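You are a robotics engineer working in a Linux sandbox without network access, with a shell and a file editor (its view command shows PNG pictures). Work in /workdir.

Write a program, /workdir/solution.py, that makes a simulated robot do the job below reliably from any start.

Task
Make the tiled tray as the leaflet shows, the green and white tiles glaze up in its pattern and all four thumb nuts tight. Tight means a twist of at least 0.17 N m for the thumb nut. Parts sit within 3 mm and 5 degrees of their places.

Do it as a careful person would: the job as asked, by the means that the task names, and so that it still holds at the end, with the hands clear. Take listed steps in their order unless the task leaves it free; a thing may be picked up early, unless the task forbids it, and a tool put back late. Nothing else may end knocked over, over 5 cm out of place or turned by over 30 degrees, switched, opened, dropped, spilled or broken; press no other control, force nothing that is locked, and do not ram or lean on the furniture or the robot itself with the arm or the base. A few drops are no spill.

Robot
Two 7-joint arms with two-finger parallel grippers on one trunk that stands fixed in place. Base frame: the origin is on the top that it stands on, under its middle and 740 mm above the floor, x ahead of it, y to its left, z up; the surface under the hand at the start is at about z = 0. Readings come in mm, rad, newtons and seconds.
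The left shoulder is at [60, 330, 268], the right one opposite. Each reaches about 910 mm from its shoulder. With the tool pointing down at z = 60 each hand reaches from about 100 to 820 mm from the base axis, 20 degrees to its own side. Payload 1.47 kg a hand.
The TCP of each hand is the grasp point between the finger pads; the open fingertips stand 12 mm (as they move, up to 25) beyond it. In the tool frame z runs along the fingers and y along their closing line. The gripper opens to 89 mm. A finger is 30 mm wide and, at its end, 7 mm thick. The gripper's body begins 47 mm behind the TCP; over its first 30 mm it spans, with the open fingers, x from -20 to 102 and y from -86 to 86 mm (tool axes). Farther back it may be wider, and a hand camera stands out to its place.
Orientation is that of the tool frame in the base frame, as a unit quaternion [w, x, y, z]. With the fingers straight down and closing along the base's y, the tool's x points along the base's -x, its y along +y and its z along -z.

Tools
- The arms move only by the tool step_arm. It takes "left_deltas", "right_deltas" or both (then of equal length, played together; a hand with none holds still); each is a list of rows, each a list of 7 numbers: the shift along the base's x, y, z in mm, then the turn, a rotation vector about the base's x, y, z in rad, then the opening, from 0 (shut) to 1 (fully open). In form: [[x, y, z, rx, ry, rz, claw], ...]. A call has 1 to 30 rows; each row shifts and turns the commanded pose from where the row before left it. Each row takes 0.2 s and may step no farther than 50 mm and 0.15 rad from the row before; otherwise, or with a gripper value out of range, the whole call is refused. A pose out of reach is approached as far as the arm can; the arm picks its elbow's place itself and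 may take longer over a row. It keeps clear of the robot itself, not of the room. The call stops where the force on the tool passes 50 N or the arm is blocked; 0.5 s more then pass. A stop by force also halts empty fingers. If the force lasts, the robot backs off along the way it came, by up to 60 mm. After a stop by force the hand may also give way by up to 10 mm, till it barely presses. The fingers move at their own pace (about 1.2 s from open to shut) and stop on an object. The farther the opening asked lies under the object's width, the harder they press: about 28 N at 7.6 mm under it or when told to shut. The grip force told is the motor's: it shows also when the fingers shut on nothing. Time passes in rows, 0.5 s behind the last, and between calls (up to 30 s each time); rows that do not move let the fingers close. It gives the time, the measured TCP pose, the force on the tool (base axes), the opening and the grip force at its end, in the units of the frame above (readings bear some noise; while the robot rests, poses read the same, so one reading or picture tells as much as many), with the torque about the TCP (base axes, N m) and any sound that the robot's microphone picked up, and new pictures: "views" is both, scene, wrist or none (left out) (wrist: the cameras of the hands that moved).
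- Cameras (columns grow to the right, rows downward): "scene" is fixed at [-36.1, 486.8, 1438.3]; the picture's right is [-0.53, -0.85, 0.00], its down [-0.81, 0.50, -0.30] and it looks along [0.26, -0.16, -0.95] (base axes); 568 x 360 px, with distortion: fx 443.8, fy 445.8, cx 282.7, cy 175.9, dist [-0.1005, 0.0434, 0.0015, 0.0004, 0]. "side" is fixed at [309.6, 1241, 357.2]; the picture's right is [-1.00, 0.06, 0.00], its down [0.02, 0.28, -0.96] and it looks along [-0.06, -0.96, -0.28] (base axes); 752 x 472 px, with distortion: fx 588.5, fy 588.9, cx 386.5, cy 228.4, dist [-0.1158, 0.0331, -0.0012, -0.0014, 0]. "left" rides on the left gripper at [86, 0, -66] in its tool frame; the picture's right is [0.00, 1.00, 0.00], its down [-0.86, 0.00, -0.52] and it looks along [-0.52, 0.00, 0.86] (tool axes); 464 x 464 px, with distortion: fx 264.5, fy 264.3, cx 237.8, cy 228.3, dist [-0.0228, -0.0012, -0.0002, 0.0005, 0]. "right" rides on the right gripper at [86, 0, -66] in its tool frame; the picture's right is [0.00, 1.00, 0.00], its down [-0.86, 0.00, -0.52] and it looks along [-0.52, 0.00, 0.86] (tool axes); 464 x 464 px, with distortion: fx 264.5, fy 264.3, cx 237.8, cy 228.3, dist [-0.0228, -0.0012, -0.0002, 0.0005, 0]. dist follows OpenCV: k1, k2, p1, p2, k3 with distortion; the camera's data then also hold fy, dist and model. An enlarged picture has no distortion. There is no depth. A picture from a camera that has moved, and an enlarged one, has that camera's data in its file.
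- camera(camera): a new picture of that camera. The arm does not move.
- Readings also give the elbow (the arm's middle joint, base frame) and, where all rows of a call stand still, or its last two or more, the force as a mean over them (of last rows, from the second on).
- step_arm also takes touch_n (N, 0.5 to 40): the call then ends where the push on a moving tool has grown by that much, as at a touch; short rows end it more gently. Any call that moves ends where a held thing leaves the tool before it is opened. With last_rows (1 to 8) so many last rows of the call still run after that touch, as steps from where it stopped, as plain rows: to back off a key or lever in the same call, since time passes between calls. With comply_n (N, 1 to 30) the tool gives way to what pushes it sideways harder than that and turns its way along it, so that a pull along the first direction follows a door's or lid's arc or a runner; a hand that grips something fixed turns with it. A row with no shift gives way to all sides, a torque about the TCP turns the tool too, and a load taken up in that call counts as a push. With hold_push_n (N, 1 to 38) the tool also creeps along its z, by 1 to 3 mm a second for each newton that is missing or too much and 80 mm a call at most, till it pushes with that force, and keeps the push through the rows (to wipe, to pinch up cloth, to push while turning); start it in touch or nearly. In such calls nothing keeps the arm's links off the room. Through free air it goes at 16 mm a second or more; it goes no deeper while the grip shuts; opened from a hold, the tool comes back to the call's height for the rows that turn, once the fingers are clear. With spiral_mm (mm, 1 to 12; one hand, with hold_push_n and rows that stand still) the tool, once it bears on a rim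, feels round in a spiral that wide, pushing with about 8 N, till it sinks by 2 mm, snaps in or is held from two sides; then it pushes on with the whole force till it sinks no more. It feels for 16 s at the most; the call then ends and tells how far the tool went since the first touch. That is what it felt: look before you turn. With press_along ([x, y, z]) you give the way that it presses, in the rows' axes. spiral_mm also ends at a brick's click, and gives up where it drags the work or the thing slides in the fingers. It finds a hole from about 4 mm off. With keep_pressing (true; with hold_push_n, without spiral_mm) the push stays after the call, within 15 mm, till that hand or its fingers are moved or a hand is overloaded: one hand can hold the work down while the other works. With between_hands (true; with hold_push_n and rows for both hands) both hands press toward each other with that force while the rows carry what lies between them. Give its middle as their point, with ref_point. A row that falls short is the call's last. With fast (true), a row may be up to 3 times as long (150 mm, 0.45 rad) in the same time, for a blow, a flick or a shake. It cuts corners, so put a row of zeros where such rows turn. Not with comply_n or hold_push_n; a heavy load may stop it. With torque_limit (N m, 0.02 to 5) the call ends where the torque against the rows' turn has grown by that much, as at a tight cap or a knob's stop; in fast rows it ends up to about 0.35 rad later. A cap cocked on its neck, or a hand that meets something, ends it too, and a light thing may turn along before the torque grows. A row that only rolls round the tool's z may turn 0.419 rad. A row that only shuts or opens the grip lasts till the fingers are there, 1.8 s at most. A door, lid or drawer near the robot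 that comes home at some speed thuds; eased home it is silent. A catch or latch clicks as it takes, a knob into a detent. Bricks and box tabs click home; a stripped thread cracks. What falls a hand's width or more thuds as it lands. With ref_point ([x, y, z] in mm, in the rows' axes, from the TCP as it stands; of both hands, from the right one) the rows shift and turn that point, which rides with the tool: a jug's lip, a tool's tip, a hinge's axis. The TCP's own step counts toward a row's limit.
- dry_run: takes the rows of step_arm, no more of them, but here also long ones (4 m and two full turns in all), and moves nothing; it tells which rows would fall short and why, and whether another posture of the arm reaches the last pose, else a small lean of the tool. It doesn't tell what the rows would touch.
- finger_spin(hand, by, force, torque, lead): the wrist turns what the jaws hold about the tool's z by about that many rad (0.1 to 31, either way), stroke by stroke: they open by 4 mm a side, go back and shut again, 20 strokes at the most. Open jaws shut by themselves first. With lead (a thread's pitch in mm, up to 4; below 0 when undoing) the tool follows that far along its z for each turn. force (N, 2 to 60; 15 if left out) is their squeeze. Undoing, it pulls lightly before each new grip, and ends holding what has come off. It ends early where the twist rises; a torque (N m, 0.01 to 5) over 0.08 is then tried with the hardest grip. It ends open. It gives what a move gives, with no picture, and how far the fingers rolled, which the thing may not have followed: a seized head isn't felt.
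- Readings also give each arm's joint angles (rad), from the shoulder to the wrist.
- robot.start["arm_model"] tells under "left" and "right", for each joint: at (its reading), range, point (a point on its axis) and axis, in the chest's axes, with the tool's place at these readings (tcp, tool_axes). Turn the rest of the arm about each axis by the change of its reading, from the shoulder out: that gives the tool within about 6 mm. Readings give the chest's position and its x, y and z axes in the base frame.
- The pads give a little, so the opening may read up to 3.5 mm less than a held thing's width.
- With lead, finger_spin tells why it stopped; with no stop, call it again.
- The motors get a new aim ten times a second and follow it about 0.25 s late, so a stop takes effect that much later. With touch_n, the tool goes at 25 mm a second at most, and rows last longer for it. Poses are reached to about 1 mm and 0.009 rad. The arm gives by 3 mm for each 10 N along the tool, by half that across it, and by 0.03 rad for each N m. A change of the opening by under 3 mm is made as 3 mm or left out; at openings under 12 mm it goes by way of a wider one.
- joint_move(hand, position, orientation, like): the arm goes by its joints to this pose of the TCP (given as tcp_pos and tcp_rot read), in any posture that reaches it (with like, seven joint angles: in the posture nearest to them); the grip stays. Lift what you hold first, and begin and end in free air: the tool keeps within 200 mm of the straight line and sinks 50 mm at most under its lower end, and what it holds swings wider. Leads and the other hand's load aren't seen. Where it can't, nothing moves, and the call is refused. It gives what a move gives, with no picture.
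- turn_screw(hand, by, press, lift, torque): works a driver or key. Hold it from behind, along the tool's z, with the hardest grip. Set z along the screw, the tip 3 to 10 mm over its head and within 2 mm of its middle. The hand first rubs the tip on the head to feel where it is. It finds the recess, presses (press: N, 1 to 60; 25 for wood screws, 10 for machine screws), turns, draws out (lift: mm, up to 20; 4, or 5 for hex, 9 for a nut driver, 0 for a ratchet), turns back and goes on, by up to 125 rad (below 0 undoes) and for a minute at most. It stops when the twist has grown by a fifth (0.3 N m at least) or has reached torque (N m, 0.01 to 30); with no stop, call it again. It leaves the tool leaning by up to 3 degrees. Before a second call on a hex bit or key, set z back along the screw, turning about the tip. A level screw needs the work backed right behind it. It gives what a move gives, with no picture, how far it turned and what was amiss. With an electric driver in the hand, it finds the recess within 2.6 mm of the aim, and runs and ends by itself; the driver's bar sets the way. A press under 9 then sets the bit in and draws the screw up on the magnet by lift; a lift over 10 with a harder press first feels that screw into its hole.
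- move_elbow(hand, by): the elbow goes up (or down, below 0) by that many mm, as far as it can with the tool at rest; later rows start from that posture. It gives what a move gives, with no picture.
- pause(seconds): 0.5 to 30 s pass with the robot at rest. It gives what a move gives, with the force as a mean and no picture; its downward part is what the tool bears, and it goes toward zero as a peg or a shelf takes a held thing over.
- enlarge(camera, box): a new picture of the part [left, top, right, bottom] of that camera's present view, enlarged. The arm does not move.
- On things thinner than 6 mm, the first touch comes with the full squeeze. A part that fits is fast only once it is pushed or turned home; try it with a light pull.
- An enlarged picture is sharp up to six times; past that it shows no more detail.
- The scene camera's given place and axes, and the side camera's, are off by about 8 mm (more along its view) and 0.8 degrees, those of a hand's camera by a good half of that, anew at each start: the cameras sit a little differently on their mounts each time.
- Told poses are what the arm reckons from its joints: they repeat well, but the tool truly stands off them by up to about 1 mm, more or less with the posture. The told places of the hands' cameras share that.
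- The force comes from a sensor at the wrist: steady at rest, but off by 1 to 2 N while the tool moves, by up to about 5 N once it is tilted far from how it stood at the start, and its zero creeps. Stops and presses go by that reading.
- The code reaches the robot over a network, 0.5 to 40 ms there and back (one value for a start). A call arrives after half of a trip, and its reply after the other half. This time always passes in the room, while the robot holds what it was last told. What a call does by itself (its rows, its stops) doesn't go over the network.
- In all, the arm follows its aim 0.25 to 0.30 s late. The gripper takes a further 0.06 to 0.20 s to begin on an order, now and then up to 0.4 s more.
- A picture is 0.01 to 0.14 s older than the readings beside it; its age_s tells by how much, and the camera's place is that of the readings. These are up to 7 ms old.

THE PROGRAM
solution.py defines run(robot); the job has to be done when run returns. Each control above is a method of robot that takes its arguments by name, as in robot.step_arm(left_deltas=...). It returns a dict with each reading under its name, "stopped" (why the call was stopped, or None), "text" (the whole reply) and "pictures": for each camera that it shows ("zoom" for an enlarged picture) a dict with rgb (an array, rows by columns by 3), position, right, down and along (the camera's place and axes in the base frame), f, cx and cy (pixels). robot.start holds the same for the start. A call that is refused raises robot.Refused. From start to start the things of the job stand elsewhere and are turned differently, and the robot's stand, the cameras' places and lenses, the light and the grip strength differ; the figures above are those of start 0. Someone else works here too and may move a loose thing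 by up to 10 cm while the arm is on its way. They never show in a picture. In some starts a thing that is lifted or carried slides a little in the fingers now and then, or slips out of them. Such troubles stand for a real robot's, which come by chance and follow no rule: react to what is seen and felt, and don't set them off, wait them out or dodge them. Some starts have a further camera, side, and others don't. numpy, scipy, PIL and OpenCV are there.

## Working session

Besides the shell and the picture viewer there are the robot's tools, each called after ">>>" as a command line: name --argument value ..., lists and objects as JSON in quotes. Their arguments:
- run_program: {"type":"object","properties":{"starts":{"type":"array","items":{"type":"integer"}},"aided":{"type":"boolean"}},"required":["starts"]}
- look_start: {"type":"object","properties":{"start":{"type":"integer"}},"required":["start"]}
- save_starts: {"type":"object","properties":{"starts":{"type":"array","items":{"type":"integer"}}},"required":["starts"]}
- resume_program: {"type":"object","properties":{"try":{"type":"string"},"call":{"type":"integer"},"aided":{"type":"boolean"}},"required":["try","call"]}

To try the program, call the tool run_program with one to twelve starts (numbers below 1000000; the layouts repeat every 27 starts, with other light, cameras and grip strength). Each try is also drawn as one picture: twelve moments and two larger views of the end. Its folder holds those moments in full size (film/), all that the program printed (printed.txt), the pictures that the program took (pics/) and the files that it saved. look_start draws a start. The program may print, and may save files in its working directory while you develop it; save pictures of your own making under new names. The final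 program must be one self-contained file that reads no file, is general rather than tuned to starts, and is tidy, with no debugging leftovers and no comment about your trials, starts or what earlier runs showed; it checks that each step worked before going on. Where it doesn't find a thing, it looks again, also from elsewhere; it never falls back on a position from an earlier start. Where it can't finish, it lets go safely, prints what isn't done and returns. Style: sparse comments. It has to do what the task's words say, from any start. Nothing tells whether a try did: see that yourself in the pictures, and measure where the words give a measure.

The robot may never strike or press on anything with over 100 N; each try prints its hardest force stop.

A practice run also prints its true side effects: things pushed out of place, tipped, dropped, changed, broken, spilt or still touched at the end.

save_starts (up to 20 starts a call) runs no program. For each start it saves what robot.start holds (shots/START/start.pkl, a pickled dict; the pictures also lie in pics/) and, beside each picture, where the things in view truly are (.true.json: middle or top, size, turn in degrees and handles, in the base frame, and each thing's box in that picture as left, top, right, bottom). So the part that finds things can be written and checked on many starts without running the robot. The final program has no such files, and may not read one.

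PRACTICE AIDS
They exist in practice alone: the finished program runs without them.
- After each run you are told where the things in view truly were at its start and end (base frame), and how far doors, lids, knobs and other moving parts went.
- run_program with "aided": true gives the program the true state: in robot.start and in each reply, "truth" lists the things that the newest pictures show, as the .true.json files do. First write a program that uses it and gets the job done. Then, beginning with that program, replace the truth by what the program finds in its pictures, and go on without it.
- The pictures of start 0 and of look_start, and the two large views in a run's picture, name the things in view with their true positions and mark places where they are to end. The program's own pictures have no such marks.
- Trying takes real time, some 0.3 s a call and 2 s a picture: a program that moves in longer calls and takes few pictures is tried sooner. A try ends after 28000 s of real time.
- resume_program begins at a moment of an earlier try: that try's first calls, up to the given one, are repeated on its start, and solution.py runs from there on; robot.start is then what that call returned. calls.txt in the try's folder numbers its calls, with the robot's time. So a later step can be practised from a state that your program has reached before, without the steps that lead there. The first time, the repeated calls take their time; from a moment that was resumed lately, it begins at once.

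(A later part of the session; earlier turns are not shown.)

```bash
cd /workdir; cat src/e_job.py
```

```text
# ---------------------------------------------------------------- the job

THREAD, STROKE, TIGHT, WELL_TIGHT = 5.6, 2.05, 0.17, 0.25
ATTEMPTS = 15
MOST_HEEL = 0.7  # beyond it the lower finger meets the table before a toppled rail does


class Step:
    """A part's place on the board, where along it the fingers hold it, and how far off its place it is laid down."""

    def __init__(self, half_turn, kind, place, hold=0, offset=(0, 0)):
        self.kind, self.hold = kind, hold
        self.place = pose(yaw=half_turn * PI) @ pose(*place)
        self.laid = self.place @ pose(*offset)


STEPS = [Step(half_turn, *row) for row in [
    ('long rail', (0, -86.6, BOARD_TOP, 0), -38, (0, 0.6)),
    ('white tile', (-25.6, -25.2, BOARD_TOP, -PI / 2), 20),
    ('green tile', (-50.7, 50.9, BOARD_TOP, PI), 44, (43, 0)),
    ('green tile', (-76.0, -25.3, BOARD_TOP, PI / 2), 0, (0, 13)),
    ('short rail', (111.6, 0, BOARD_TOP, PI / 2), -14, (0, 0.6)),
    ('thumb nut', (111, 86, RAIL_TOP, 0)),
    ('thumb nut', (111, -86, RAIL_TOP, 0)),
] for half_turn in (0, 1)]


def turns(kind):
    """The turns that leave a part of that kind looking the same."""
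    return np.arange(12) * PI / 6 if kind == 'thumb nut' else (0, PI)


def grip_for(kind, shift=0.0, lean=0.0, heel=0.0):
    """The tool's pose in the part's frame; it leans about its y and heels about the part's length."""
    tips = max(FINGERTIPS[kind], 2 + 15 * abs(np.sin(lean)), 18 * abs(np.sin(heel)))
    return tool_pose(shift, 0, tips, 0) @ tipped(heel, lean) @ pose(z=-tip_reach(size_of(kind)[1]))


def all_grips(kind):
    """Every grip that can carry the part, with how much less it is liked than the plain one."""
    end = max(size_of(kind)[0] / 2 - 6, 10)
    ways = itertools.product({0, -0.35 * end, 0.35 * end, -0.7 * end, 0.7 * end}, (0, -0.25, 0.25, -0.45, 0.45))
    return sorted([(0.006 * abs(shift) + 1.2 * abs(lean), grip_for(kind, shift, lean)) for shift, lean in ways],
                  key=lambda way: way[0])


def fouling(T, gap, clutter):
    return ramp(box_distance(finger_boxes(gap), apply(inv(T), clutter)).min(initial=9), 2.5, 0)


def righting(part, turn, grip):
    """What a grip on a toppled part leaves to be desired, and the grip to put it down with so that it rolls back."""
    x, y, z = part.toppled @ (part.T @ pose(yaw=turn))[:3, :3]
    shift, lean = apply(grip, [0, 0, tip_reach(part.size[1])])[0], np.arcsin(grip[2, 0])
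    if part.material != BRASS:
        heel = 0 if part.is_tile else np.clip(-np.arctan2(y, z), -MOST_HEEL, MOST_HEEL)
        return 3 * abs(lean * heel), grip_for(part.kind, shift, lean, heel)
    wanted = wrap(-np.arctan2(x, z) - 1) + 1
    final = np.clip(lean + wanted, -0.45, 1.05)
    dislike = 2 * abs(y) + 2 * max(min(abs(wanted), 1.3) - abs(final - lean), 0) + ramp(abs(lean), 0.25, 0.4)
    return dislike, grip_for(part.kind, shift, final)


class Assembly(Rig):
    def __init__(self, robot):
        super().__init__(robot)
        self.tight = set()

    def misplacement(self, step, part):
        """How far the part is off its place in mm; a degree of turn counts as 0.7 mm."""
        off = inv(self.bench.board.T @ step.place) @ part.T
        return max(norm(off[:2, 3]), np.degrees(abs(wrap(yaw_of(off), PI))) * 0.7)

    # ------------------------------------------------------------ choosing grips

    def placings(self, step):
        """The ways to put the part in: risk, arm, grip, and the part's turn on its place."""
        body = outfit(size_of(step.kind)[1] + 8)
        for arm, turn in itertools.product(self.arms, turns(step.kind)):
            grip = grip_for(step.kind, step.hold * (np.cos(turn) if 'tile' in step.kind else 1))
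            T = self.bench.board.T @ step.laid @ pose(yaw=turn) @ grip
            rolls = np.linspace(0, STROKE, 4) if step.kind == 'thumb nut' else [0]
            yield max(self.risk(arm, T @ pose(yaw=roll), body) for roll in rolls), arm, grip, turn

    def picking(self, arm, part, grip):
        """The risk of taking the part with that grip, and the best way to do it."""
        others, options = [p for p in self.bench.parts if p is not part], [(HOPELESS, None)]
        for (dislike, play), turn in itertools.product(((0, 9), (0.15, 4)), turns(part.kind)):
            dislike += 2.5 * sum(norm(spot - part.centre) < 10 for spot in self.failed_picks)
            if part.toppled is not None:
                dislike += righting(part, turn, grip)[0]
            if dislike < cheapest(options)[0]:
                T, gap = part.T @ pose(yaw=turn) @ grip, part.size[1] + 2 * play
                risk = max(self.risk(arm, T, outfit(gap), others), self.risk(arm, T @ pose(z=-70), outfit(gap)))
                risk += fouling(T, gap, part.clutter)
                options.append((risk + dislike + 0.3 * self.effort(arm, T), (arm, part, grip, turn, gap)))
        return cheapest(options)

    def any_picking(self, part):
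        options = [(HOPELESS, None)]
        for (dislike, grip), arm in itertools.product(all_grips(part.kind), self.arms):
            if dislike < cheapest(options)[0]:
                risk, way = self.picking(arm, part, grip)
                options.append((risk + dislike, way))
        return cheapest(options)

    def free_spot(self, arm, takers, keep_off):
        """The tool's pose that lays its load on bare table where one of the takers can pick it up, or else back."""
        bench, kind, size = self.bench, arm.load.kind, arm.load.size
        room, body, here = bench.room(keep_off), arm.outfit(), arm.T
        spine = np.outer(np.linspace(-0.5, 0.5, 7), [size[0] - size[1], 0, 0])
        spots = []
        for cell in bench.cells[::3, ::3][room[::3, ::3] > size[1] / 2 + 12]:
            radii = [norm((cell - a.shoulder)[:2]) for a in (arm, *(taker for taker, _ in takers))]
            giving, *taking = [ramp(radius, 560, 720) + ramp(radius, 290, 200) for radius in radii]
            cramped = np.log1p(ramp(bench.hazard(cell + [[0, 0, 100]])[0], -150, -70))
            rough = 0.0006 * norm(cell - here[:3, 3]) + max(giving, min(taking)) + 0.5 * cramped
            for yaw in np.arange(12) * PI / 6 if rough < 2 else []:
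                T = pose(*cell[:2], 0, yaw_of(here) + yaw)
                margin = bench.read(room, apply(T, spine)).min() - size[1] / 2
                if margin > 12:
                    spots.append((rough + 0.4 * ramp(margin, 45, 22) + 0.02 * abs(wrap(yaw)), T))
        options = [(HOPELESS, arm.taken_at)]
        for rough, T in sorted(spots, key=lambda spot: spot[0])[:1500]:
            if rough + 0.15 < cheapest(options)[0]:
                tool = T @ inv(arm.grasp)
                points, tilt = apply(tool, body), tilt_of(tool)
                risk = rough + max(self.risk(arm, tool, body, bench.parts), self.risk(arm, raised(tool, 70), body))
                risk += ramp(bench.read(room, points[points[:, 2] < 25 + 40 * tilt ** 2]).min(), 15, 5)
                risk += 8 * tilt ** 2 * self.effort(arm, tool)
                if risk < cheapest(options)[0]:
                    taking = min(self.picking(taker, Part(kind, T), grip)[0] for taker, grip in takers)
                    options.append((risk + min(taking, 4), tool))
        return cheapest(options)[1]

    # ------------------------------------------------------------ handling

    def pick(self, arm, part, grip, turn, gap):
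        bench, upright = self.bench, part.toppled is None
        part.T = part.T @ pose(yaw=turn)
        self.travel(arm, part.T @ grip @ pose(z=-70), gap)
        if part not in self.study(arm.look(), part):
            bench.forget(part)
            raise Mishap(f'the {part.kind} is no longer where it was')
        if upright:
            bench.settle(part)
        target = part.T @ grip
        self.failed_picks.append(part.centre)
        arm.line(raised(target, 55))
        arm.sink(raised(target, 34))
        arm.sink(raised(target, 22))
        if arm.touch(target, 0, 4, 4) > 2.5:
            part.trust = GLIMPSED
            raise Mishap(f'the fingers found no room beside the {part.kind}')
        if abs(arm.grip(part.size[1] - 10) - part.size[1] + 0.5) > (3 if upright else 7):
            bench.forget(part)
            raise Mishap(f'the fingers missed the {part.kind}')
        self.failed_picks.pop()
        bench.loose.remove(part)
        bench.vacate(part)
        arm.load, arm.grasp, arm.taken_at = part, inv(grip if upright else righting(part, 0, grip)[1]), target
        self.rise(arm)
        if not arm.holds():
            raise Mishap(f'the {part.kind} slipped out of the fingers')

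    def gauge_load(self, arm):
        """Measures how the load sits in the fingers; gives the picture."""
        view, part = arm.look(), arm.load
        if not arm.holds():
            raise Mishap(f'the {part.kind} slipped out of the fingers')
        freedom = [3, 1, 2, 0.002, 0.05, 0.002] if part.material == BRASS else [8, 1, 3, 0.005, 0.1, 0.01]
        trials = [(0.45, part.T)]
        for reach in (3, 6, 12):
            if cheapest(trials)[0] > 0.12:
                part.T = trials[0][1]
                doubt = 1 - fit([view], [part], self.bench.parts, freedom, reach).support
                trials.append((doubt + 0.01 * norm(difference(trials[0][1], part.T)), part.T))
        part.T = cheapest(trials)[1]
        arm.grasp = inv(view.tool) @ part.T
        return view

    def release(self, arm, play):
        T = arm.T @ arm.grasp
        part, arm.load = Part(arm.load.kind, pose(*T[:3, 3], yaw_of(T))), None
        arm.follow([arm.T] * 3, [part.size[1] + 2 * play] * 3)
        return part

    def set_aside(self, arm, takers=None, keep_off=()):
        upright = arm.load.toppled is None
        if upright:
            self.gauge_load(arm)
        target = self.free_spot(arm, takers or [(arm, grip_for(arm.load.kind))], keep_off)
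        self.travel(arm, target)
        arm.sink(raised(target, 16))
        arm.touch(target, 6, 1.5)
        part = self.release(arm, 8 if upright or arm.load.is_tile else 2 + (arm.load.material == WOOD))
        part.trust = SURVEYED if upright else GLIMPSED
        self.bench.settle(part)
        self.bench.loose.append(part)
        arm.line(pose(*-18 * arm.T[:2, 2]) @ arm.T, 1.5)  # a heeled hand's upper finger rolls the part upright
        self.rise(arm)

    def move_aside(self, part, takers=None, keep_off=()):
        _, way = self.any_picking(part)
        if not way:
            part.trust = GLIMPSED
            if not self.loosen(part) and not self.shove(part):
                self.remove_neighbour(part)
            raise Mishap(f'neither hand can take the {part.kind}')
        self.pick(*way)
        self.set_aside(way[0], takers, keep_off)

    def remove_neighbour(self, part):
        neighbours = [p for p in self.bench.loose if p is not part and clearance(part.points(10), [p]) < 25]
        _, way = cheapest([(HOPELESS, None)] + [self.any_picking(p) for p in neighbours])
        if way:
            self.pick(*way)
            self.set_aside(way[0])

    def clear_away(self, hinders, keep_off=()):
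        """Moves the loose parts that hinder aside, the uppermost first."""
        for _ in STEPS:
            if parts := [part for part in self.bench.loose if hinders(part)]:
                self.move_aside(max(parts, key=lambda part: part.centre[2]), keep_off=keep_off)

    def loosen(self, part):
        """Slides a level part away from what keeps the fingers off it; False if that would not help."""
        if part.material == BRASS or tilt_of(part.T) > 0.12:
            return False
        start, others = part.T, [p for p in self.bench.parts if p is not part]
        room, options = min(clearance(part.points(10), others), 0), [(HOPELESS, start)]
        for direction in RING[::6]:
            for length in (12, 24, 36):
                part.T = start @ pose(*length * direction)
                if clearance(part.points(10), others) < room - 2 or part.distance(part.clutter - [0, 0, 5]).min(initial=9) < -2:
                    break
                options.append((self.any_picking(part)[0] + 0.01 * length, part.T))
        part.T, goal = start, cheapest(options)[1]
        if goal is not start:
            self.drag(part, between(start, goal, 3, 0.02))
        return goal is not start

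    def shove(self, part):
        """Pushes a part along with the shut fingers, off what it leans on; False if they can't get behind it."""
        others, room = [p for p in self.bench.parts if p is not part], self.bench.room(())
        options = [(HOPELESS, None, None, None)]
        for arm, turn, quarter in itertools.product(self.arms, turns(part.kind), range(4)):
            behind, ahead = apply(part.T @ pose(yaw=turn), [[-part.size[0] / 2 - 22, 0, 0], [part.size[0] / 2 + 40, 0, 0]])
            T = tool_pose(*behind[:2], max(behind[2], 0) + 2 + tip_reach(0), yaw_of(part.T) + turn + quarter * PI / 2)
            motion = pose(*50 * unit((ahead - behind)[:2]))
            risk = max(self.risk(arm, at, outfit(0), others) + fouling(at, 0, part.clutter) for at in (T, motion @ T))
            options.append((risk + self.effort(arm, T) + ramp(self.bench.read(room, ahead[None])[0], 40, 0), arm, T, motion))
        _, arm, T, motion = cheapest(options)
        if arm:
            self.travel(arm, T, 0)
            arm.touch(T, 0, 4)
            arm.shift(z=0.7)
            arm.line(motion @ arm.T, 4, touch_n=6)
            self.rise(arm)
            part.T = pose(*0.8 * motion[:2, 3]) @ part.T
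        return arm is not None

    def drag(self, part, path):
        """Slides a tile or rail along the path by pressing the spread fingertips on it."""
        gap, motion, options = 56, path[-1] @ inv(part.T), []
        for arm, turn in itertools.product(self.arms, (PI / 2, -PI / 2)):
            T = part.T @ tool_pose(0, 0, part.size[2] + tip_reach(gap), turn)
            risk = max(self.risk(arm, T, outfit(gap), self.bench.rails), self.risk(arm, motion @ T, outfit(gap)))
            options.append((risk + self.effort(arm, T), arm, T))
        _, arm, T = cheapest(options)
        self.travel(arm, T, gap)
        arm.sink(raised(T, 6))
        if abs(arm.touch(T, 4, 0.7)) > 3:
            raise Mishap(f'the {part.kind} is not at the height that was expected')
        arm.shift(z=-1.7)
        arm.follow([stage @ inv(part.T) @ arm.T for stage in path])
        part.T = path[-1]
        self.rise(arm)

    def hauling(self, goal):
        """The risk of sliding the tray there by one of its rails, and the arm, the rail and the tool's pose for it."""
        motion, body, options = goal @ inv(self.bench.board.T), outfit(32), []
        for arm, rail, shift, turn in itertools.product(self.arms, self.bench.rails, (-50, 0, 50), (0, PI)):
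            T = rail.T @ pose(z=1.5, yaw=turn) @ grip_for('short rail', shift)
            risk = max(self.risk(arm, T, body, self.bench.loose), self.risk(arm, motion @ T, body))
            options.append((risk + self.effort(arm, T) + 0.002 * abs(shift), arm, rail, T))
< truncated lines 289-306 >
...steps

    def position_tray(self, step):
        """Slides the tray to where the hands can work on it, if it lies awkwardly for the step."""
        bench, start = self.bench, self.bench.board.T
        later = [other for other in STEPS if other not in bench.placed and other is not step]

        def sweep(move):
            return [Part('board', advanced(start, move * share)) for share in (0.25, 0.5, 0.75, 1)]

        def in_the_way(move, parts, margin=8):
            return [p for p in parts if clearance(p.points(20), sweep(move)) < margin]

        def awkwardness(T):
            bench.move_tray(T)
            now, *risks = [cheapest(self.placings(other))[0] for other in [step, *later]]
            bench.move_tray(start)
            return 1.2 * now + min(max(risks, default=0) + 0.2 * sum(risks), 1.7)

        if not bench.rails or cheapest(self.placings(step))[0] < 0.8:
            return
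        options = [(awkwardness(start), None)]
        moves = [np.array([x, y, 0, 0, 0, yaw]) for x, y in itertools.product(range(-180, 181, 30), repeat=2)
                 for yaw in (0, -0.4, 0.4)]
        for move in sorted(moves, key=norm)[1:]:
            goal = advanced(start, move)
            trouble = 0.5 + 0.003 * apart(start, goal)
            if trouble < cheapest(options)[0] and not in_the_way(move, bench.rests, 22):
                trouble += ramp(bench.hazard(Part('board', goal).points(20)).max(), -40, -10)
                trouble += sum(0.3 + p.size[0] / 400 for p in in_the_way(move, bench.loose)) + 0.5 * self.hauling(goal)[0]
                if trouble < cheapest(options)[0]:
                    options.append((trouble + awkwardness(goal), move))
        move = cheapest(options)[1]
        if move is not None:
            self.clear_away(lambda part: in_the_way(move, [part]), sweep(move))
            self.haul(advanced(start, move))
            self.inspect()

    def choose_first_side(self):
        """The pattern is the same after a half turn, so the long rail that is easier to place may go first."""
        first, second = (cheapest(self.placings(step))[0] for step in STEPS[:2])
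        if second < first:
            self.bench.move_tray(self.bench.board.T @ pose(yaw=PI))

    def adopt(self, step):
        """Counts a part that has fallen into the step's place as placed; so too a tile that can only be slid there."""
        bench = self.bench
        for part in bench.lying(step.kind):
            if bench.board.distance(part.centre) < 25 and part.toppled is None:
                off = inv(bench.board.T @ step.place) @ part.T
                if part.is_tile:
                    fits = norm(off[:2, 3]) < 55 and abs(wrap(yaw_of(off), PI)) < 0.3 or self.any_picking(part)[0] > 3
                else:
                    fits = norm(off[:2, 3]) < 2
                if fits and tilt_of(off) < 0.06 and off[2, 3] < 3 + THREAD * (part.material == BRASS):
                    bench.loose.remove(part)
                    bench.placed[step] = part
                    return True
        return False

    def clear_site(self, step):
        bench = self.bench
        site = Part(step.kind, bench.board.T @ step.laid)
        needed = np.vstack([site.points(8), apply(site.T @ grip_for(step.kind, step.hold), outfit(site.size[1] + 10))])
        self.clear_away(lambda part: clearance(needed, [part]) < 5 or bench.is_heaped(part))

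    def fetch(self, step):
        """Picks up a part for the step, first passing it on if no one grip can both take and place it."""
        for count in range(1, 8):
            self.take_stock([step.kind], 1 if self.bench.lying(step.kind) else 10)
            parts, placings = self.bench.lying(step.kind), sorted(self.placings(step), key=lambda way: way[0])
            if not parts:
                raise Mishap(f'no {step.kind} was found')
            if placings[0][0] > HOPELESS:
                raise Mishap(f"neither hand reaches the {step.kind}'s place")
            options, upright = [(2 * HOPELESS, None, 0)], [p for p in parts if p.toppled is None]
            for arm in self.arms:
                for (risk, _, grip, turn), part in itertools.product([w for w in placings if w[1] is arm][:2], upright):
                    pick_risk, way = self.picking(arm, part, grip)
                    options.append((risk + pick_risk, way, turn))
            risk, way, turn = cheapest(options)
            relay = placings[0][0] + 0.9 * count
            if risk > relay:
                relay_risk, relay_part = cheapest((self.any_picking(p)[0], p) for p in parts)
                if risk > relay + relay_risk or not way:
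                    self.move_aside(relay_part, [w[1:3] for w in placings[:3] if w[0] < placings[0][0] + 0.25])
                    continue
            self.pick(*way)
            return way[0], turn
        raise Mishap(f'the {step.kind} could not be taken in a way that suits its place')

    def line_up(self, arm, site):
        """Looks at load and tray together; gives the tool's pose that puts the load on the site."""
        beside = pose(*-30 * unit(site[:2, 3])) @ site @ pose(x=-16 * (arm.load.material == WOOD))
        self.travel(arm, self.bench.board.T @ beside @ inv(arm.grasp))
        if not self.bench.track(self.gauge_load(arm)):
            self.relocate_tray()
            self.travel(arm, self.bench.board.T @ beside @ inv(arm.grasp))
            if not self.bench.track(self.gauge_load(arm), 3, 0.5):
                raise Mishap('the tray is not where it was last seen')
        target = self.bench.board.T @ site @ inv(arm.grasp)
        fingers = apply(raised(target, 3), outfit(arm.load.size[1] + 4))
        if tilt_of(target) > 0.2 or clearance(fingers, self.bench.tray) < 0:
            raise Mishap(f'the {arm.load.kind} has slid too far in the fingers')
        return target

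    def seat(self, arm, step, target):
        """Lowers a rail or tile, feeling for the way in; True if it went all the way down."""
        for radius in (0, 0.8) if arm.load.is_tile else (0, 0.8, 1.4, 2.0, 1.4):
            if radius:
                arm.circle(radius)
            if arm.touch(target, 3, 1.2) < 3.5:
                self.gauge_load(arm)
                if arm.load.top - step.place[2, 3] - arm.load.size[2] < (4 if arm.load.is_tile else 8):
                    if not arm.load.is_tile:
                        arm.shift(*1.6 * unit(arm.load.centre - self.bench.board.centre)[:2])
                    return True
        return False

    def start_thread(self, arm, target):
        """Sets the nut on the stud and gives it a first turn; True if it then withstands a light pull."""
        weight = arm.reading('contact_force')[2]
        if arm.touch(target, -2, 0.5, 2) > STUD_TOP - RAIL_TOP + 3:
            return False
        arm.shift(z=-0.7)
        nut = arm.T @ arm.grasp
        arm.follow([nut @ pose(z=-a / (2 * PI), yaw=-a) @ inv(arm.grasp) for a in np.linspace(0, STROKE, 15)[1:]])
        for pull, back in ((2.2, 1.5), (1.8, 3.3)):
            arm.shift(z=pull)
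            if weight - arm.reading('contact_force')[2] > 1.3:
                arm.shift(z=-back)
                return True
        return False

    def put_in(self, step):
        bench = self.bench
        arm, turn = self.fetch(step)
        site = step.laid @ pose(yaw=turn)
        for offset in ((0, 0), (0, 0), (0, 1), (0.9, -0.5), (-0.9, -0.5)):
            target = self.line_up(arm, site @ pose(*offset))
            arm.line(self.lifted(arm, target), 10)
            arm.hover(target, STUD_TOP + 4 - step.place[2, 3])
            if self.start_thread(arm, target) if step.kind == 'thumb nut' else self.seat(arm, step, target):
                part = bench.placed[step] = self.release(arm, 3 if 'tile' in step.kind else 4)
                part.T[2, 3] = BOARD_TOP
                if not part.is_tile:
                    part.T = raised(bench.board.T @ step.place, THREAD * (part.material == BRASS))
                return arm, bench.board.T @ site
        raise Mishap(f'the {step.kind} does not go into its place')

    def tighten(self, step, arm=None, site=None):
        """Runs the nut down with quick strokes, and tightens it with ones that feel the torque."""
        nut, grip = self.bench.placed[step], grip_for(step.kind)
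        shut, free = 16, 29
        if arm:
            start = site @ grip
            arm.roll_to(raised(start, 3))
        else:
            _, arm, _, turn = cheapest(self.placings(step))
            start = self.bench.board.T @ step.place @ pose(yaw=turn) @ grip
            self.travel(arm, start, free + 6)
            arm.line(raised(start, 5), 5)
        arm.line(start)
        arm.grip(shut)
        arc = [pose(z=a / (2 * PI), yaw=a) for a in np.linspace(0, STROKE, 6)]
        stroke, gaps = arc[1:] + arc[::-1] + arc[:1], [shut] * 5 + [free] * 6 + [shut]
        for _ in range(int((nut.T[2, 3] - RAIL_TOP - 1.3) * PI / STROKE)):
            if abs(arm.reading('opening') - 2 * NUT_RADIUS) > 3:
                raise Mishap('the fingers lost the thumb nut')
            nut.T = raised(nut.T, -STROKE / PI)
            if not arm.follow([arm.T @ T for T in stroke * 2], gaps * 2, torque_limit=0.12):
                break
        for count in range(24):
            if abs(wrap(yaw_of(arm.T) - yaw_of(start))) > 0.1:
                arm.grip(max(free, arm.gap))
                arm.roll_to(start)
            slipping = count > 7 and count % 2
            if arm.wring(1.2, TIGHT + 0.003 * (23 - count)) if slipping else arm.spin(STROKE, WELL_TIGHT):
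                nut.T = self.bench.board.T @ step.place
                self.tight.add(step)
                return
        raise Mishap('the thumb nut does not get tight')

    def inspect(self):
        """Measures where the tiles lie in the tray, and checks that nothing is missing from it."""
        bench, views = self.bench, []
        doubtful = list(bench.placed.values())
        for roll in (None, 1.6, -1.6):
            views.append(self.look_at(bench.board.centre, CLOSE, roll=roll))
            if not bench.track(views[-1]):
                self.relocate_tray()
                continue
            doubtful = [part for part in doubtful if not bench.confirm(views[-1], part)]
            self.study(views[-1])
            if not doubtful:
                return
        for part in doubtful:
            buried = clearance(part.points(10) + [0, 0, 9], bench.loose) < 5
            glints = part.material == BRASS and max(colour_match(view, part, bench.parts)[0] for view in views) > 0.5
            if not buried and not glints:
                bench.forget(part)
                raise Mishap(f'a {part.kind} is not in its place')

    def slide(self, step, place):
        """Slides the step's tile toward that place on the board; False if it is hemmed in."""
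        tile, aim = self.bench.placed[step], self.bench.board.T @ place
        goal = advanced(tile.T, [*(aim - tile.T)[:2, 3], 0, 0, 0, wrap(yaw_of(aim) - yaw_of(tile.T), PI)])
        path = self.bench.slideway(tile, goal)
        if apart(path[-1], goal) > max(apart(tile.T, goal) - 2, 1):
            return False
        self.drag(tile, path)
        return True

    def stray_tiles(self, allowed):
        return [step for step in STEPS if 'tile' in step.kind and step in self.bench.placed
                and self.misplacement(step, self.bench.placed[step]) >= allowed]

    def true_up(self):
        """Slides the tiles to their places; if they block each other, the outer ones are first drawn back."""
        for allowed in (1.4, 1.6, 1.8, 2.0, 2.0, 2.2, 2.2, 2.4):
            self.inspect()
            if not self.stray_tiles(allowed):
                return
            if not any(self.slide(step, step.place) for step in self.stray_tiles(allowed)):
                for step in reversed(self.stray_tiles(0)):
                    self.slide(step, step.laid)
        raise Mishap('a tile does not slide to its place')

    def build(self, steps):
        for step in steps:
            hand = ()
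            if step not in self.bench.placed:
                self.tight.discard(step)
                if not self.adopt(step):
                    self.clear_site(step)
                    if self.stray_tiles(2.5):
                        self.true_up()
                    self.position_tray(step)
                    self.clear_site(step)
                    hand = self.put_in(step)
                if step in self.stray_tiles(5):
                    self.slide(step, step.place)
            if step.kind == 'thumb nut' and step not in self.tight:
                self.tighten(step, *hand)
        self.true_up()

    # ------------------------------------------------------------ mishaps

    def free_hands(self):
        for arm in self.arms:
            if arm.load and not arm.holds():
                arm.load.T = arm.T @ arm.grasp
                self.bench.forget(arm.load)
                arm.load = None
            if not arm.load and arm.reading('grasp_force') > 4:
                arm.grip(min(arm.reading('opening') + 8, FULL_GAP))
            self.rise(arm)
        for arm in self.arms:
            if arm.load:
                self.set_aside(arm)

    def insist(self, action, *arguments):
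        self.failed_aims, self.failed_picks = [], []
        for attempt in range(ATTEMPTS):
            try:
                if attempt:
                    self.free_hands()
                    if all(arm.calibrated for arm in self.arms):
                        if not self.bench.track(self.look_at(self.bench.board.centre, CLOSE)):
                            self.relocate_tray()
                        self.take_stock()
                        self.inspect()
                return action(*arguments)
            except (Mishap, self.robot.Refused) as trouble:
                if attempt == ATTEMPTS - 1:
                    raise
                if self.aim:
                    self.failed_aims += [self.aim] * (3 if isinstance(trouble, Blocked) else 1)

    def withdraw(self):
        try:
            self.free_hands()
        finally:
            for arm in self.arms:
                if arm.load:
                    arm.line(raised(arm.T, -arm.T[2, 3]), 3, touch_n=3)
                    self.release(arm, 6)
                arm.line(raised(arm.T, max(CLOSE - arm.T[2, 3], 0)))


def run(robot):
    job = Assembly(robot)
    try:
        job.insist(job.survey)
        job.choose_first_side()
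        for count in range(1, len(STEPS) + 1):
            job.insist(job.build, STEPS[:count])
    except (Mishap, robot.Refused) as trouble:
        left = [step.kind for step in STEPS if step not in (job.tight if step.kind == 'thumb nut' else job.bench.placed)]
        print(f'The tray is not finished: {trouble}. Still to be fitted: {", ".join(left) or "nothing"}.')
    try:
        job.withdraw()
    except (Mishap, robot.Refused) as trouble:
        print(f'The hands may not be clear: {trouble}.')
```

```bash
cd /workdir; cat dev/wrap.py dev/full.py dev/mkres.py; ls runs | tail -30; ls runs/038_200
```

```text
import pickle, traceback, sys, os, zlib, base64
np.set_printoptions(precision=1, suppress=True, linewidth=220)
DEV = dict(skip_tighten=False, steps=None, out='out.txt')
class Spy:
    def __init__(s, robot):
        s.r, s.start, s.Refused, s.rec, s.clock, s.truth, s.snaps = robot, robot.start, robot.Refused, [], 0, None, {}
        s.states = {}
        if DEV.get('state'): s.start = {**s.start, **DEV['state']['start']}
    def __getattr__(s, name):
        def call(**k):
            try: r = getattr(s.r, name)(**k)
            except s.Refused as e:
                s.rec.append((name, k, str(e))); P('REFUSED', name, str(e)[:300]); raise
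            s.rec.append((name, k, r)); s.clock = r.get('clock', s.clock)
            if name == 'camera': s.truth = r.get('truth')
            st = r.get('stopped')
            if st and 'as much as was asked' not in st: P('STOP', name, st[:160])
            for key in r:
                if ' hand ' in key or (key == 'sound' and r[key]): P('KEY', key, r[key])
            return r
        return call
DEPTH = [0]
def P(*a): print('%4d %4.0f' % (len(SPY.rec), SPY.clock), ' ' * DEPTH[0], *a, file=OUT, flush=True)
def fT(T):
    e = np.degrees([yaw_of(T), tilt_of(T)])
    return '(%.1f,%.1f,%.1f|%.1f%s)' % (*T[:3, 3], e[0], ' t%.1f' % e[1] if e[1] > .3 else '')
def F(a):
    if isinstance(a, Arm): return a.name[0].upper()
    if isinstance(a, Part): return ''.join(w[0] for w in a.kind.split()) + fT(a.T)
    if isinstance(a, Step): return 'S%d' % STEPS.index(a)
    if isinstance(a, View): return 'view'
    if isinstance(a, np.ndarray) and a.shape == (4, 4): return fT(a)
    if isinstance(a, (list, tuple)): return '[' + ' '.join(F(x) for x in (a if len(a) < 5 else a[-1:])) + ']'
    if isinstance(a, float): return '%.2f' % a
    return str(a)[:40]
def trace(cls, name, before=True, after=False, extra=None):
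    f = getattr(cls, name)
    def g(self, *a, **k):
        if before: P(name, *map(F, a), *[F(v) for v in k.values()])
        DEPTH[0] += 1; del FITS[:]
        try: r = f(self, *a, **k)
        except Mishap as e:
            if not getattr(e, 'told', 0): P('MISHAP', e); e.told = 1; MISHAPS.append('%d:%s' % (len(SPY.rec), e))
            raise
        finally: DEPTH[0] -= 1
        if after: P(name, *([] if before else map(F, a[:2])), '->', F(r), extra(self, *a) if extra else '')
        return r
    setattr(cls, name, g)
FITS, MISHAPS, EXAMS = [], [], []
_fit = fit
def fit(*a):
    r = _fit(*a); FITS.append('%.2f/%.2f/%.2f' % r[:3]); return r
_fm = fit_mount
def fit_mount(*a):
    E, s = _fm(*a); P('mount', difference(np.eye(4), E) * [1, 1, 1, 1000, 1000, 1000], '%.2f' % s, F(a[1]), err(a[1])); return E, s
def err(p):
    T = [t for t in SPY.truth or [] if t['name'].endswith(p.kind)]
    if not T: return ''
    t = min(T, key=lambda t: norm(t['centre'] - p.centre)); d = p.centre - t['centre']
    return 'err%s%s%s' % (d[:2] if p.kind == 'board' else d, '' if 'nut' in p.kind else '%.1f' % wrap(np.degrees(yaw_of(p.T)) - t['yaw'], 180), ' TILT%d' % t['tilt'] if t['tilt'] else '')
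_look = Arm.look
def look(arm):
    v = _look(arm); b = JOB.bench
    SPY.snaps[len(SPY.rec)] = dict(name=arm.name, error=arm.error, mount=arm.mount, opening=float(arm.reading('opening')), table=arm.table,
        load=arm.load and (arm.load.kind, arm.load.T), tray=[(p.kind, p.T) for p in b.tray], loose=[(p.kind, p.T) for p in b.loose])
    return v
Arm.look = look
_init = Assembly.__init__
def init(self, robot):
    global JOB
    _init(self, robot); JOB = self
    if DEV.get('state'): restore(self, DEV['state'])
def state(j):
    b = j.bench; pp = lambda p: (p.kind, p.T)
    return zlib.compress(pickle.dumps(dict(arms=[dict(error=a.error, mount=a.mount, table=a.table, gap=a.gap, calibrated=True) for a in j.arms],
        bench=dict(empty=b.empty, depth=b.depth.astype(np.float32), seen=b.seen, top=b.top, unsearched=b.unsearched), board=pp(b.board),
        start={'arm_model': SPY.start['arm_model'], 'pictures': {h: {k: v for k, v in SPY.start['pictures'][h].items() if k != 'rgb'} for h in ('left', 'right')}},
        placed={STEPS.index(s): pp(p) for s, p in b.placed.items()}, loose=[pp(p) for p in b.loose], rests=[pp(p) for p in b.rests], tight=[STEPS.index(s) for s in j.tight])))
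def restore(j, s):
    b = j.bench; vars(b).update(s['bench']); b.board = Part(*s['board']); b.loose = [Part(*p) for p in s['loose']]
    b.placed = {STEPS[i]: Part(*p) for i, p in s['placed'].items()}; j.tight = {STEPS[i] for i in s['tight']}
    for a, d in zip(j.arms, s['arms']): vars(a).update(d)
    j.survey = j.choose_first_side = lambda: None; b.rests = [Part(*p) for p in s.get('rests', s['loose']) if 'tile' in p[0]]
    for p in b.loose: p.trust = SURVEYED
_build = Assembly.build
def build(j, steps):
    if DEV.get('state') and len(steps) <= len(DEV['state']['placed']): return
    if len(MISHAPS) > DEV.get('cap', 99): raise RuntimeError('cap')
    SPY.states[len(SPY.rec)] = state(j); P('BUILD', len(steps) - 1); return _build(j, steps)
Assembly.build = build
Assembly.__init__ = init
_refresh = Bench.refresh
def refresh(b, view, *a):
    old = list(b.loose); r = _refresh(b, view, *a)
    for p in old:
        if p not in b.loose: P('- gone', F(p), err(p))
    for p in b.loose:
        if p not in old: P('+ new', F(p), err(p))
    return r
Bench.refresh = refresh
_route = Rig.route
def route(j, arm, T, g, first):
    r = _route(j, arm, T, g, first); b = arm.outfit() if g is None else outfit(min(g, arm.gap)); k = [j.risk(arm, t, b) for t in r[::-2]]; p = arm.polar(T)
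    P('go', F(arm), fT(T), 'r%.0f roll%.1f rows%d risk %.2f max %.2f q35 %s elb %.0f' % (p[0], p[3], len(r), k[0], max(k), arm.reading('joint angles')[[2, 4]], norm(arm.reading('elbow') - arm.joints(arm.T)[1]))); return r
Rig.route = route
def hand(a, *_): return 'F%s %s open%.1f' % (a.reading('contact_force'), 'dev%s' % (difference(_[0], a.T)[[0, 1, 5]] * [1, 1, 1000]) if _ and np.ndim(_[0]) else '', a.reading('opening'))
for n in 'pick set_aside move_aside drag haul put_in tighten inspect relocate_tray calibrate find_board free_hands'.split(): trace(Assembly, n)
trace(Arm, 'touch', False, True, hand); trace(Arm, 'spin', False, True, hand); trace(Arm, 'wring', False, True, hand)
trace(Arm, 'unwind', False, True, lambda a: '%s %s' % (a.reading('joint angles'), fT(a.T))); trace(Arm, 'circle')
trace(Assembly, 'gauge_load', False, True, lambda j, a: '%s grasp%s %s' % (FITS, fT(DOWN @ a.grasp), err(a.load)))
trace(Assembly, 'start_thread', False, True, lambda j, a, *_: hand(a))
trace(Bench, 'track', False, True, lambda b, *_: '%s %s %s' % (FITS, F(b.board), err(b.board)))
trace(Bench, 'confirm', False, True, lambda b, v, p: '%s rel%s %s' % (FITS, fT(inv(b.board.T) @ p.T), err(p)))
trace(Bench, 'forget'); trace(Assembly, "loosen"); trace(Assembly, "shove"); trace(Assembly, 'examine', True, True, lambda j, g: 'clutter %d' % len(j.bench.loose[-1].clutter) if j.bench.loose else '')
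trace(Bench, 'rummage', False, True)
_adopt = Assembly.adopt
def adopt(j, s):
    r = _adopt(j, s)
    if r: P('ADOPT', F(s), F(j.bench.placed[s]))
    return r
Assembly.adopt = adopt
_rec = recognise
def recognise(*a):
    s, p = _rec(*a); EXAMS.append(len(SPY.rec)); P('RECOG %.2f' % s, F(p), p.toppled, err(p)); return s, p
_tighten = Assembly.tighten
def tighten(j, step, *a):
    if DEV['skip_tighten'] and STEPS.index(step) not in DEV.get('but', ()): j.tight.add(step)
    else: return _tighten(j, step, *a)
Assembly.tighten = tighten
def squeeze():
    for n, k, r in SPY.rec:
        for p in (r.get('pictures') or {}).values() if isinstance(r, dict) else ():
            p['rgb'] = cv2.imencode('.jpg', np.asarray(p['rgb']), [cv2.IMWRITE_JPEG_QUALITY, 94, cv2.IMWRITE_JPEG_SAMPLING_FACTOR, cv2.IMWRITE_JPEG_SAMPLING_FACTOR_444])[1].tobytes()
_run = run
def run(robot):
    global SPY, OUT
    SPY, OUT, t = Spy(robot), open(DEV['out'], 'w'), time.time()
    if DEV['steps']: del STEPS[DEV['steps']:]
    try: _run(SPY)
    except Exception:
        P(traceback.format_exc()); print(traceback.format_exc()[-250:])
    finally:
        if DEV['out'] == 'out.txt': squeeze(); pickle.dump((SPY.start, SPY.rec, SPY.snaps), open('rec.pkl', 'wb')); pickle.dump(SPY.states, open('states.pkl', 'wb'))
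        print('sim %.0f real %.0f cpu %.0f placed %d tight %d' % (SPY.clock, time.time() - t, time.process_time(), len(JOB.bench.placed), len(JOB.tight)), ' | '.join(m.replace('the ', '') for m in MISHAPS)[:300])
DEV.update(cap=25)
# mkres.py RUN CALL -> dev/res.py ; resume at the printed call
import sys,pickle,base64
S=pickle.load(open('/workdir/runs/%s/states.pkl'%sys.argv[1].replace('_','_start'),'rb')); i=max(k for k in S if k<=int(sys.argv[2])); print('call',i)
open('/workdir/dev/res.py','w').write("DEV['state']=pickle.loads(zlib.decompress(base64.b64decode(%r)))\n"%base64.b64encode(S[i]))
037_start189
037_start191
037_start192
037_start193
037_start194
037_start196
037_start198
037_start199
037_start202
037_start205
037_start212
037_start215
038_start190
038_start195
038_start197
038_start200
038_start203
038_start204
038_start206
038_start207
038_start209
038_start210
038_start213
038_start214
f_start0
f_start13
f_start3
f_start4
f_start5
f_start9ls: cannot access 'runs/038_200': No such file or directory
```

```bash
cd /workdir; cat src/b_arm.py; ls runs/038_start200; grep -n "spin\|wring\|BUILD\|tighten" runs/038_start200/out.txt | tail -60
```

```text
# ---------------------------------------------------------------- one arm

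UPPER_ARM, FOREARM, WRIST_OFFSET, HAND_LENGTH, FULL_GAP = 297.7, 351.2, 76, 247, 88.8
DOWN = np.diag([-1.0, 1, -1, 1])


class Mishap(Exception):
    """Something went wrong that another attempt may put right."""


class Blocked(Mishap):
    """A move fell short."""


def ramp(value, fine, risky):
    """0 on the safe side of fine, 1 at risky, and steeply more beyond."""
    return max((value - fine) / (risky - fine), 0) ** 2


def tool_pose(x, y, z, yaw):
    """Fingers straight down, with the camera on the side opposite to yaw."""
    return pose(x, y, z, yaw) @ DOWN


def raised(T, height):
    return pose(z=height) @ T


def tilt_of(T):
    return np.arccos(min(abs(T[2, 2]), 1))


@lru_cache(maxsize=None)
def hand_points(gap):
    """Points of the fingers, the camera, the gripper's body and the wrist, in tool axes."""
    fingers = finger_boxes(gap)
    back = list(itertools.product([-45], (-32, -16, 0, 16, 32), (-85, -100, -115)))
    return np.vstack([box_points(fingers[::4], 8), box_points(fingers, 20), back,
                      box_points([(68, -18, -88, 102, 18, -47), (-38, -55, -130, 38, 55, -85)], 50),
                      box_points([(-38, -45, -280, 38, 45, -200)], 100)])


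def outfit(gap, kind=None, grasp=None):
    """Points of the hand and of what it holds, in tool axes."""
    hand = hand_points(round(gap))
    return np.vstack([hand, Part(kind, grasp).points(25)]) if kind else hand


class Arm:
    def __init__(self, robot, name):
        self.robot, self.name, self.reply = robot, name, robot.start
        model = robot.start['arm_model'][name]
        self.shoulder = np.add(model['point'][0], robot.start['chest position'])
        self.sense, self.outward = np.sign(model['axis'][0][2]), np.sign(self.shoulder[1])
        self.gap = FULL_GAP
        self.mount = inv(self.T) @ camera_pose(robot.start['pictures'][name])
        self.error, self.calibrated, self.table = np.eye(4), False, None
        self.load, self.grasp, self.taken_at = None, None, None
        self.taboo = None  # points of the other hand when that is as far out of the way as it can get

    def reading(self, key):
        return np.array(self.reply[f'{self.name}_{key}'], float)

    @property
    def T(self):
        T = pose(*self.reading('tcp_pos'))
        T[:3, :3] = Rotation.from_quat(np.roll(self.reading('tcp_rot'), -1)).as_matrix()
        return T

    def outfit(self):
        return outfit(float(self.reading('opening')), self.load and self.load.kind, self.grasp)

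    def polar(self, T):
        """Radius and bearing from the shoulder, height, roll of the wrist, and lean about the tool's x and y."""
        x, y = T[:2, 3] - self.shoulder[:2]
        bearing = np.arctan2(y, x)
        return np.array([np.hypot(x, y), bearing, T[2, 3], wrap(yaw_of(T) - bearing - PI),
                         -np.arcsin(T[2, 1]), np.arctan2(T[2, 0], -T[2, 2])])

    def from_polar(self, radius, bearing, z, roll, lean_x=0.0, lean_y=0.0):
        x, y = self.shoulder[:2] + radius * np.array([np.cos(bearing), np.sin(bearing)])
        return tool_pose(x, y, z, bearing + roll + PI) @ tipped(lean_x, lean_y)

    def present_polar(self):
        polar, joint = self.polar(self.T), -self.sense * self.reading('joint angles')[6]
        polar[3] = joint + wrap(polar[3] - joint)
        return polar

    def joints(self, T):
        """Shoulder, elbow and wrist for that pose of the tool, with the elbow up."""
        flange = T[:3, 3] - HAND_LENGTH * T[:3, 2]
        outward = unit((flange - self.shoulder) * [1, 1, 0])
        wrist = flange - WRIST_OFFSET * unit(outward - outward @ T[:3, 2] * T[:3, 2])
        span = max(norm(wrist - self.shoulder), 1)
        rise = (np.arcsin((wrist[2] - self.shoulder[2]) / span)
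                + np.arccos(np.clip((UPPER_ARM ** 2 + span ** 2 - FOREARM ** 2) / (2 * UPPER_ARM * span), -1, 1)))
        elbow = self.shoulder + UPPER_ARM * (np.cos(rise) * outward + [0, 0, np.sin(rise)])
        return self.shoulder, elbow, wrist

    def skeleton(self, T):
        joints = [*self.joints(T), *apply(T, [[0, 0, -HAND_LENGTH], [0, 0, -40], [60, 0, -70]])]
        return np.vstack([np.linspace(a, b, 5) for a, b in zip(joints, joints[1:])])

    def sweep(self, poses):
        """Points of the arm, the hand and its load at all those poses."""
        return np.vstack([np.r_[self.skeleton(T), apply(T, self.outfit()[::9] * 0.6)] for T in poses])

    def crowding(self, T, points):
        """How near the arm, or the shoulder's housing that stands out to its inner side, comes to the points."""
        housing = apply(pose(*self.shoulder, self.polar(T)[1]), [[0, -70 * self.outward, 0]])
        return (ramp(cdist(self.skeleton(T)[3:], points).min(), 270, 190)
                + 0.5 * ramp(cdist(housing, points).min(), 190, 130))

    def follow(self, poses, gaps=None, **options):
        """Runs a row for each pose; False if the touch or twist that was asked for ended the move."""
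        gaps = gaps or [self.gap] * len(poses)
        rows = [[*difference(a, b).tolist(), min(float(gap) / FULL_GAP, 1.0)]
                for a, b, gap in zip([self.T, *poses], poses, gaps)]
        for first in range(0, len(rows), 30):
            last = min(first + 30, len(rows)) - 1
            self.reply = self.robot.step_arm(**{f'{self.name}_deltas': rows[first:last + 1]}, **options)
            stop, self.gap = self.reply['stopped'] or '', gaps[last]
            if 'left the tool' in stop and self.load:
                raise Mishap('the part slipped out of the fingers')
            if stop and options:
                return False
            if stop or apart(poses[last], self.T) > 12:
                raise Blocked(f'the {self.name} hand did not get to its aim')
        return True

    def line(self, target, step=25.0, turn=0.14, **options):
        return self.follow(between(self.T, target, step, turn), **options)

    def sink(self, target):
        """Goes down through space that should be free, slowly enough to stop if it is not."""
        if not self.line(target, 10, touch_n=9):
            raise Mishap(f'the {self.name} hand met something on its way down')

    def shift(self, x=0.0, y=0.0, z=0.0):
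        self.line(pose(x, y, z) @ self.T, 10)

    def hover(self, target, height):
        """Comes down to that height over the target in stages, each of which corrects the last one's error."""
        for above in (7, 3, 0):
            self.line(raised(target, height + above), 10)

    def touch(self, target, beyond, step, force=2.5):
        """Sinks to the target's height and beyond till it touches; gives how far it stayed short."""
        short = self.T[2, 3] - target[2, 3]
        for _ in range(3):
            self.line(raised(self.T, -short - beyond), step, touch_n=force)
            before, short = short, self.T[2, 3] - target[2, 3]
            if short < 2 or short > before - 0.7:
                break
        return short

    def circle(self, radius):
        """Rubs the load round on what it bears on, pressing lightly."""
        centre = self.T
        radii = radius * np.r_[0, 0.5, np.ones(17), 0.5, 0]
        self.follow([pose(r * np.cos(i * PI / 8), r * np.sin(i * PI / 8), -1.3) @ centre for i, r in enumerate(radii)]
                    + [centre])

    def roll_to(self, target):
        angle = wrap(yaw_of(self.T) - yaw_of(target))
        self.follow([self.T @ pose(yaw=a) for a in np.linspace(0, angle, int(abs(angle) / 0.415) + 2)[1:]] + [target])

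    def grip(self, gap):
        if gap != self.gap:
            self.follow([self.T], [gap])
        return self.reading('opening')

    def holds(self):
        return self.load is not None and self.reading('opening') > self.gap + 2 and self.reading('grasp_force') > 4

    def winding(self):
        """How far the posture has drifted from that with the elbow up."""
        return norm(self.reading('joint angles')[[2, 4]] * [1, 1.7])

    def unwind(self):
        """Brings the elbow back over the line from the shoulder to the upright hand."""
        _, bearing, _, roll, _, _ = self.polar(self.T)
        links = apply(pose(yaw=-bearing), np.diff(self.joints(self.T), axis=0))
        upper, fore = np.arctan2(links[:, 0], links[:, 2])
        like = np.array([self.sense * bearing, upper, 0, fore - upper, 0, PI - fore, -self.sense * roll])
        self.reply = self.robot.joint_move(hand=self.name, position=self.reading('tcp_pos').tolist(),
                                           orientation=self.reading('tcp_rot').tolist(), like=like.tolist())
        if self.reply['stopped']:
            raise Blocked(f'the {self.name} arm could not be unwound')

    def raise_elbow(self):
        sag = self.joints(self.T)[1][2] - self.reading('elbow')[2]
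        if sag > 35:
            self.reply = self.robot.move_elbow(hand=self.name, by=min(float(sag), 150))

    def spin(self, angle, torque):
        """Turns a nut on by one stroke; True once it takes that torque."""
        self.reply = self.robot.finger_spin(hand=self.name, by=angle, lead=1.0, torque=torque)
        self.gap = float(self.reading('opening'))
        return 'torque asked for' in (self.reply['stopped'] or '')

    def wring(self, angle, torque):
        """Turns a nut slowly with the hardest grip, which may slip on the knurls; True once it takes that torque."""
        gap, arc = self.gap, [self.T @ pose(yaw=a) for a in np.linspace(0, angle, 30)]
        self.follow(arc, [0] * len(arc), torque_limit=torque)
        felt = 'torque grew' in (self.reply['stopped'] or '')
        self.grip(gap)
        return felt

    def view_of(self, picture):
        view = View(picture, self.error, self.table)
        self.table, view.tool = view.table, view.told @ inv(self.mount)
        view.hide_fingers(self.reading('opening'), 1.5 if self.calibrated else 8)
        if self.load:
            self.load.T, view.loads = view.tool @ self.grasp, [self.load]
        return view

    def look(self):
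        time.sleep(0.3)  # the arm lags its aim, and a picture is a little old
        return self.view_of(self.robot.camera(camera=self.name)['pictures'][self.name])
calls.txt
film
film.png
out.txt
pics
printed.txt
rec.pkl
solution.py
states.pkl
87:  98  180  BUILD 1
113: 119  213  BUILD 1
138: 158  283  BUILD 2
155: 179  314  BUILD 3
173: 201  349  BUILD 4
236: 267  452  BUILD 5
306: 327  542  BUILD 6
343: 362  604  BUILD 7
383: 399  668  BUILD 8
414: 419  699  BUILD 8
445: 439  730  BUILD 8
499: 507  851  BUILD 9
524: 534  894  BUILD 10
534: 555  924  tighten S10 R (239.2,-89.6,30.0|-59.8)
535: 565  991   spin 2.05 0.25 -> False F[0.  0.3 0.1]  open34.0
536: 567 1001   spin 2.05 0.25 -> False F[-0.2  0.1  0.1]  open34.0
537: 569 1011   spin 2.05 0.25 -> False F[-0.3  0.1  0.1]  open34.0
538: 571 1021   spin 2.05 0.25 -> False F[0.  0.1 0.3]  open33.2
539: 573 1031   spin 2.05 0.25 -> False F[-0.2  0.1  0.3]  open32.8
540: 575 1040   spin 2.05 0.25 -> False F[-0.1  0.4  0.5]  open33.2
541: 577 1052   spin 2.05 0.25 -> False F[-0.2  0.7  0.5]  open33.2
542: 579 1063   spin 2.05 0.25 -> False F[-0.2  0.3  0.4]  open33.2
543: 581 1074   spin 2.05 0.25 -> False F[0.  0.3 0.1]  open33.2
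545: 584 1080   wring 1.20 0.21 -> True F[-0.4  0.   0.1]  open33.6
560: 587 1083  BUILD 11
570: 608 1114  tighten S11 R (412.1,-311.8,30.0|-89.9)
571: 618 1178   spin 2.05 0.25 -> False F[-0.2  0.3  0.3]  open32.8
572: 620 1188   spin 2.05 0.25 -> False F[-0.3  0.4  0.6]  open32.8
573: 622 1198   spin 2.05 0.25 -> False F[-0.1  0.5  0.2]  open32.8
574: 624 1208   spin 2.05 0.25 -> False F[-0.1  0.5  0.6]  open32.8
575: 626 1218   spin 2.05 0.25 -> False F[-0.1  0.4  0.4]  open34.0
576: 628 1228   spin 2.05 0.25 -> False F[0.  0.5 0.2]  open34.0
577: 630 1238   spin 2.05 0.25 -> False F[0.1 0.4 0.3]  open34.0
578: 632 1249   spin 2.05 0.25 -> False F[-0.1  0.3  0.4]  open32.8
579: 634 1260   spin 2.05 0.25 -> False F[-0.1  0.5  0.2]  open33.6
581: 637 1267   wring 1.20 0.21 -> True F[-0.2  0.2  0.3]  open33.6
597: 640 1270  BUILD 12
615: 676 1335  tighten S12 R (411.9,-90.5,30.0|-90.2)
616: 686 1397   spin 2.05 0.25 -> False F[-0.3  0.7  0.2]  open34.0
617: 688 1406   spin 2.05 0.25 -> False F[-0.6  0.6  0.2]  open34.0
618: 690 1416   spin 2.05 0.25 -> False F[-0.5  0.6  0.5]  open34.0
619: 692 1426   spin 2.05 0.25 -> False F[-0.3  0.6  0.2]  open32.8
620: 694 1436   spin 2.05 0.25 -> False F[-0.2  0.5  0.2]  open32.8
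621: 696 1446   spin 2.05 0.25 -> False F[-0.3  0.6  0. ]  open33.2
622: 698 1457   spin 2.05 0.25 -> False F[-0.3  0.3 -0.1]  open33.2
623: 700 1468   spin 2.05 0.25 -> False F[-0.4  0.6  0.1]  open33.2
624: 702 1479   spin 2.05 0.25 -> False F[-0.4  0.5  0. ]  open33.2
626: 705 1485   wring 1.20 0.21 -> True F[-0.5  0.8 -0.1]  open33.6
643: 708 1487  BUILD 13
681: 757 1571  tighten S13 R (310.4,-335.7,30.0|-129.0)
682: 767 1634   spin 2.05 0.25 -> False F[-0.6  0.8  0.1]  open32.8
683: 769 1644   spin 2.05 0.25 -> False F[-0.6  0.7  0. ]  open32.8
684: 771 1654   spin 2.05 0.25 -> False F[-0.6  0.8  0. ]  open32.8
685: 773 1663   spin 2.05 0.25 -> False F[-0.5  0.8 -0.2]  open34.0
686: 775 1673   spin 2.05 0.25 -> False F[-0.5  0.8  0.1]  open34.0
687: 777 1683   spin 2.05 0.25 -> False F[-0.4  0.6  0. ]  open33.6
688: 779 1694   spin 2.05 0.25 -> False F[-0.5  0.9  0.3]  open32.8
689: 781 1706   spin 2.05 0.25 -> False F[-0.5  0.9  0.2]  open32.8
690: 783 1716   spin 2.05 0.25 -> False F[-0.1  1.  -0.1]  open32.8
692: 786 1721   wring 1.20 0.21 -> True F[-0.2  0.9  0.1]  open32.8
```

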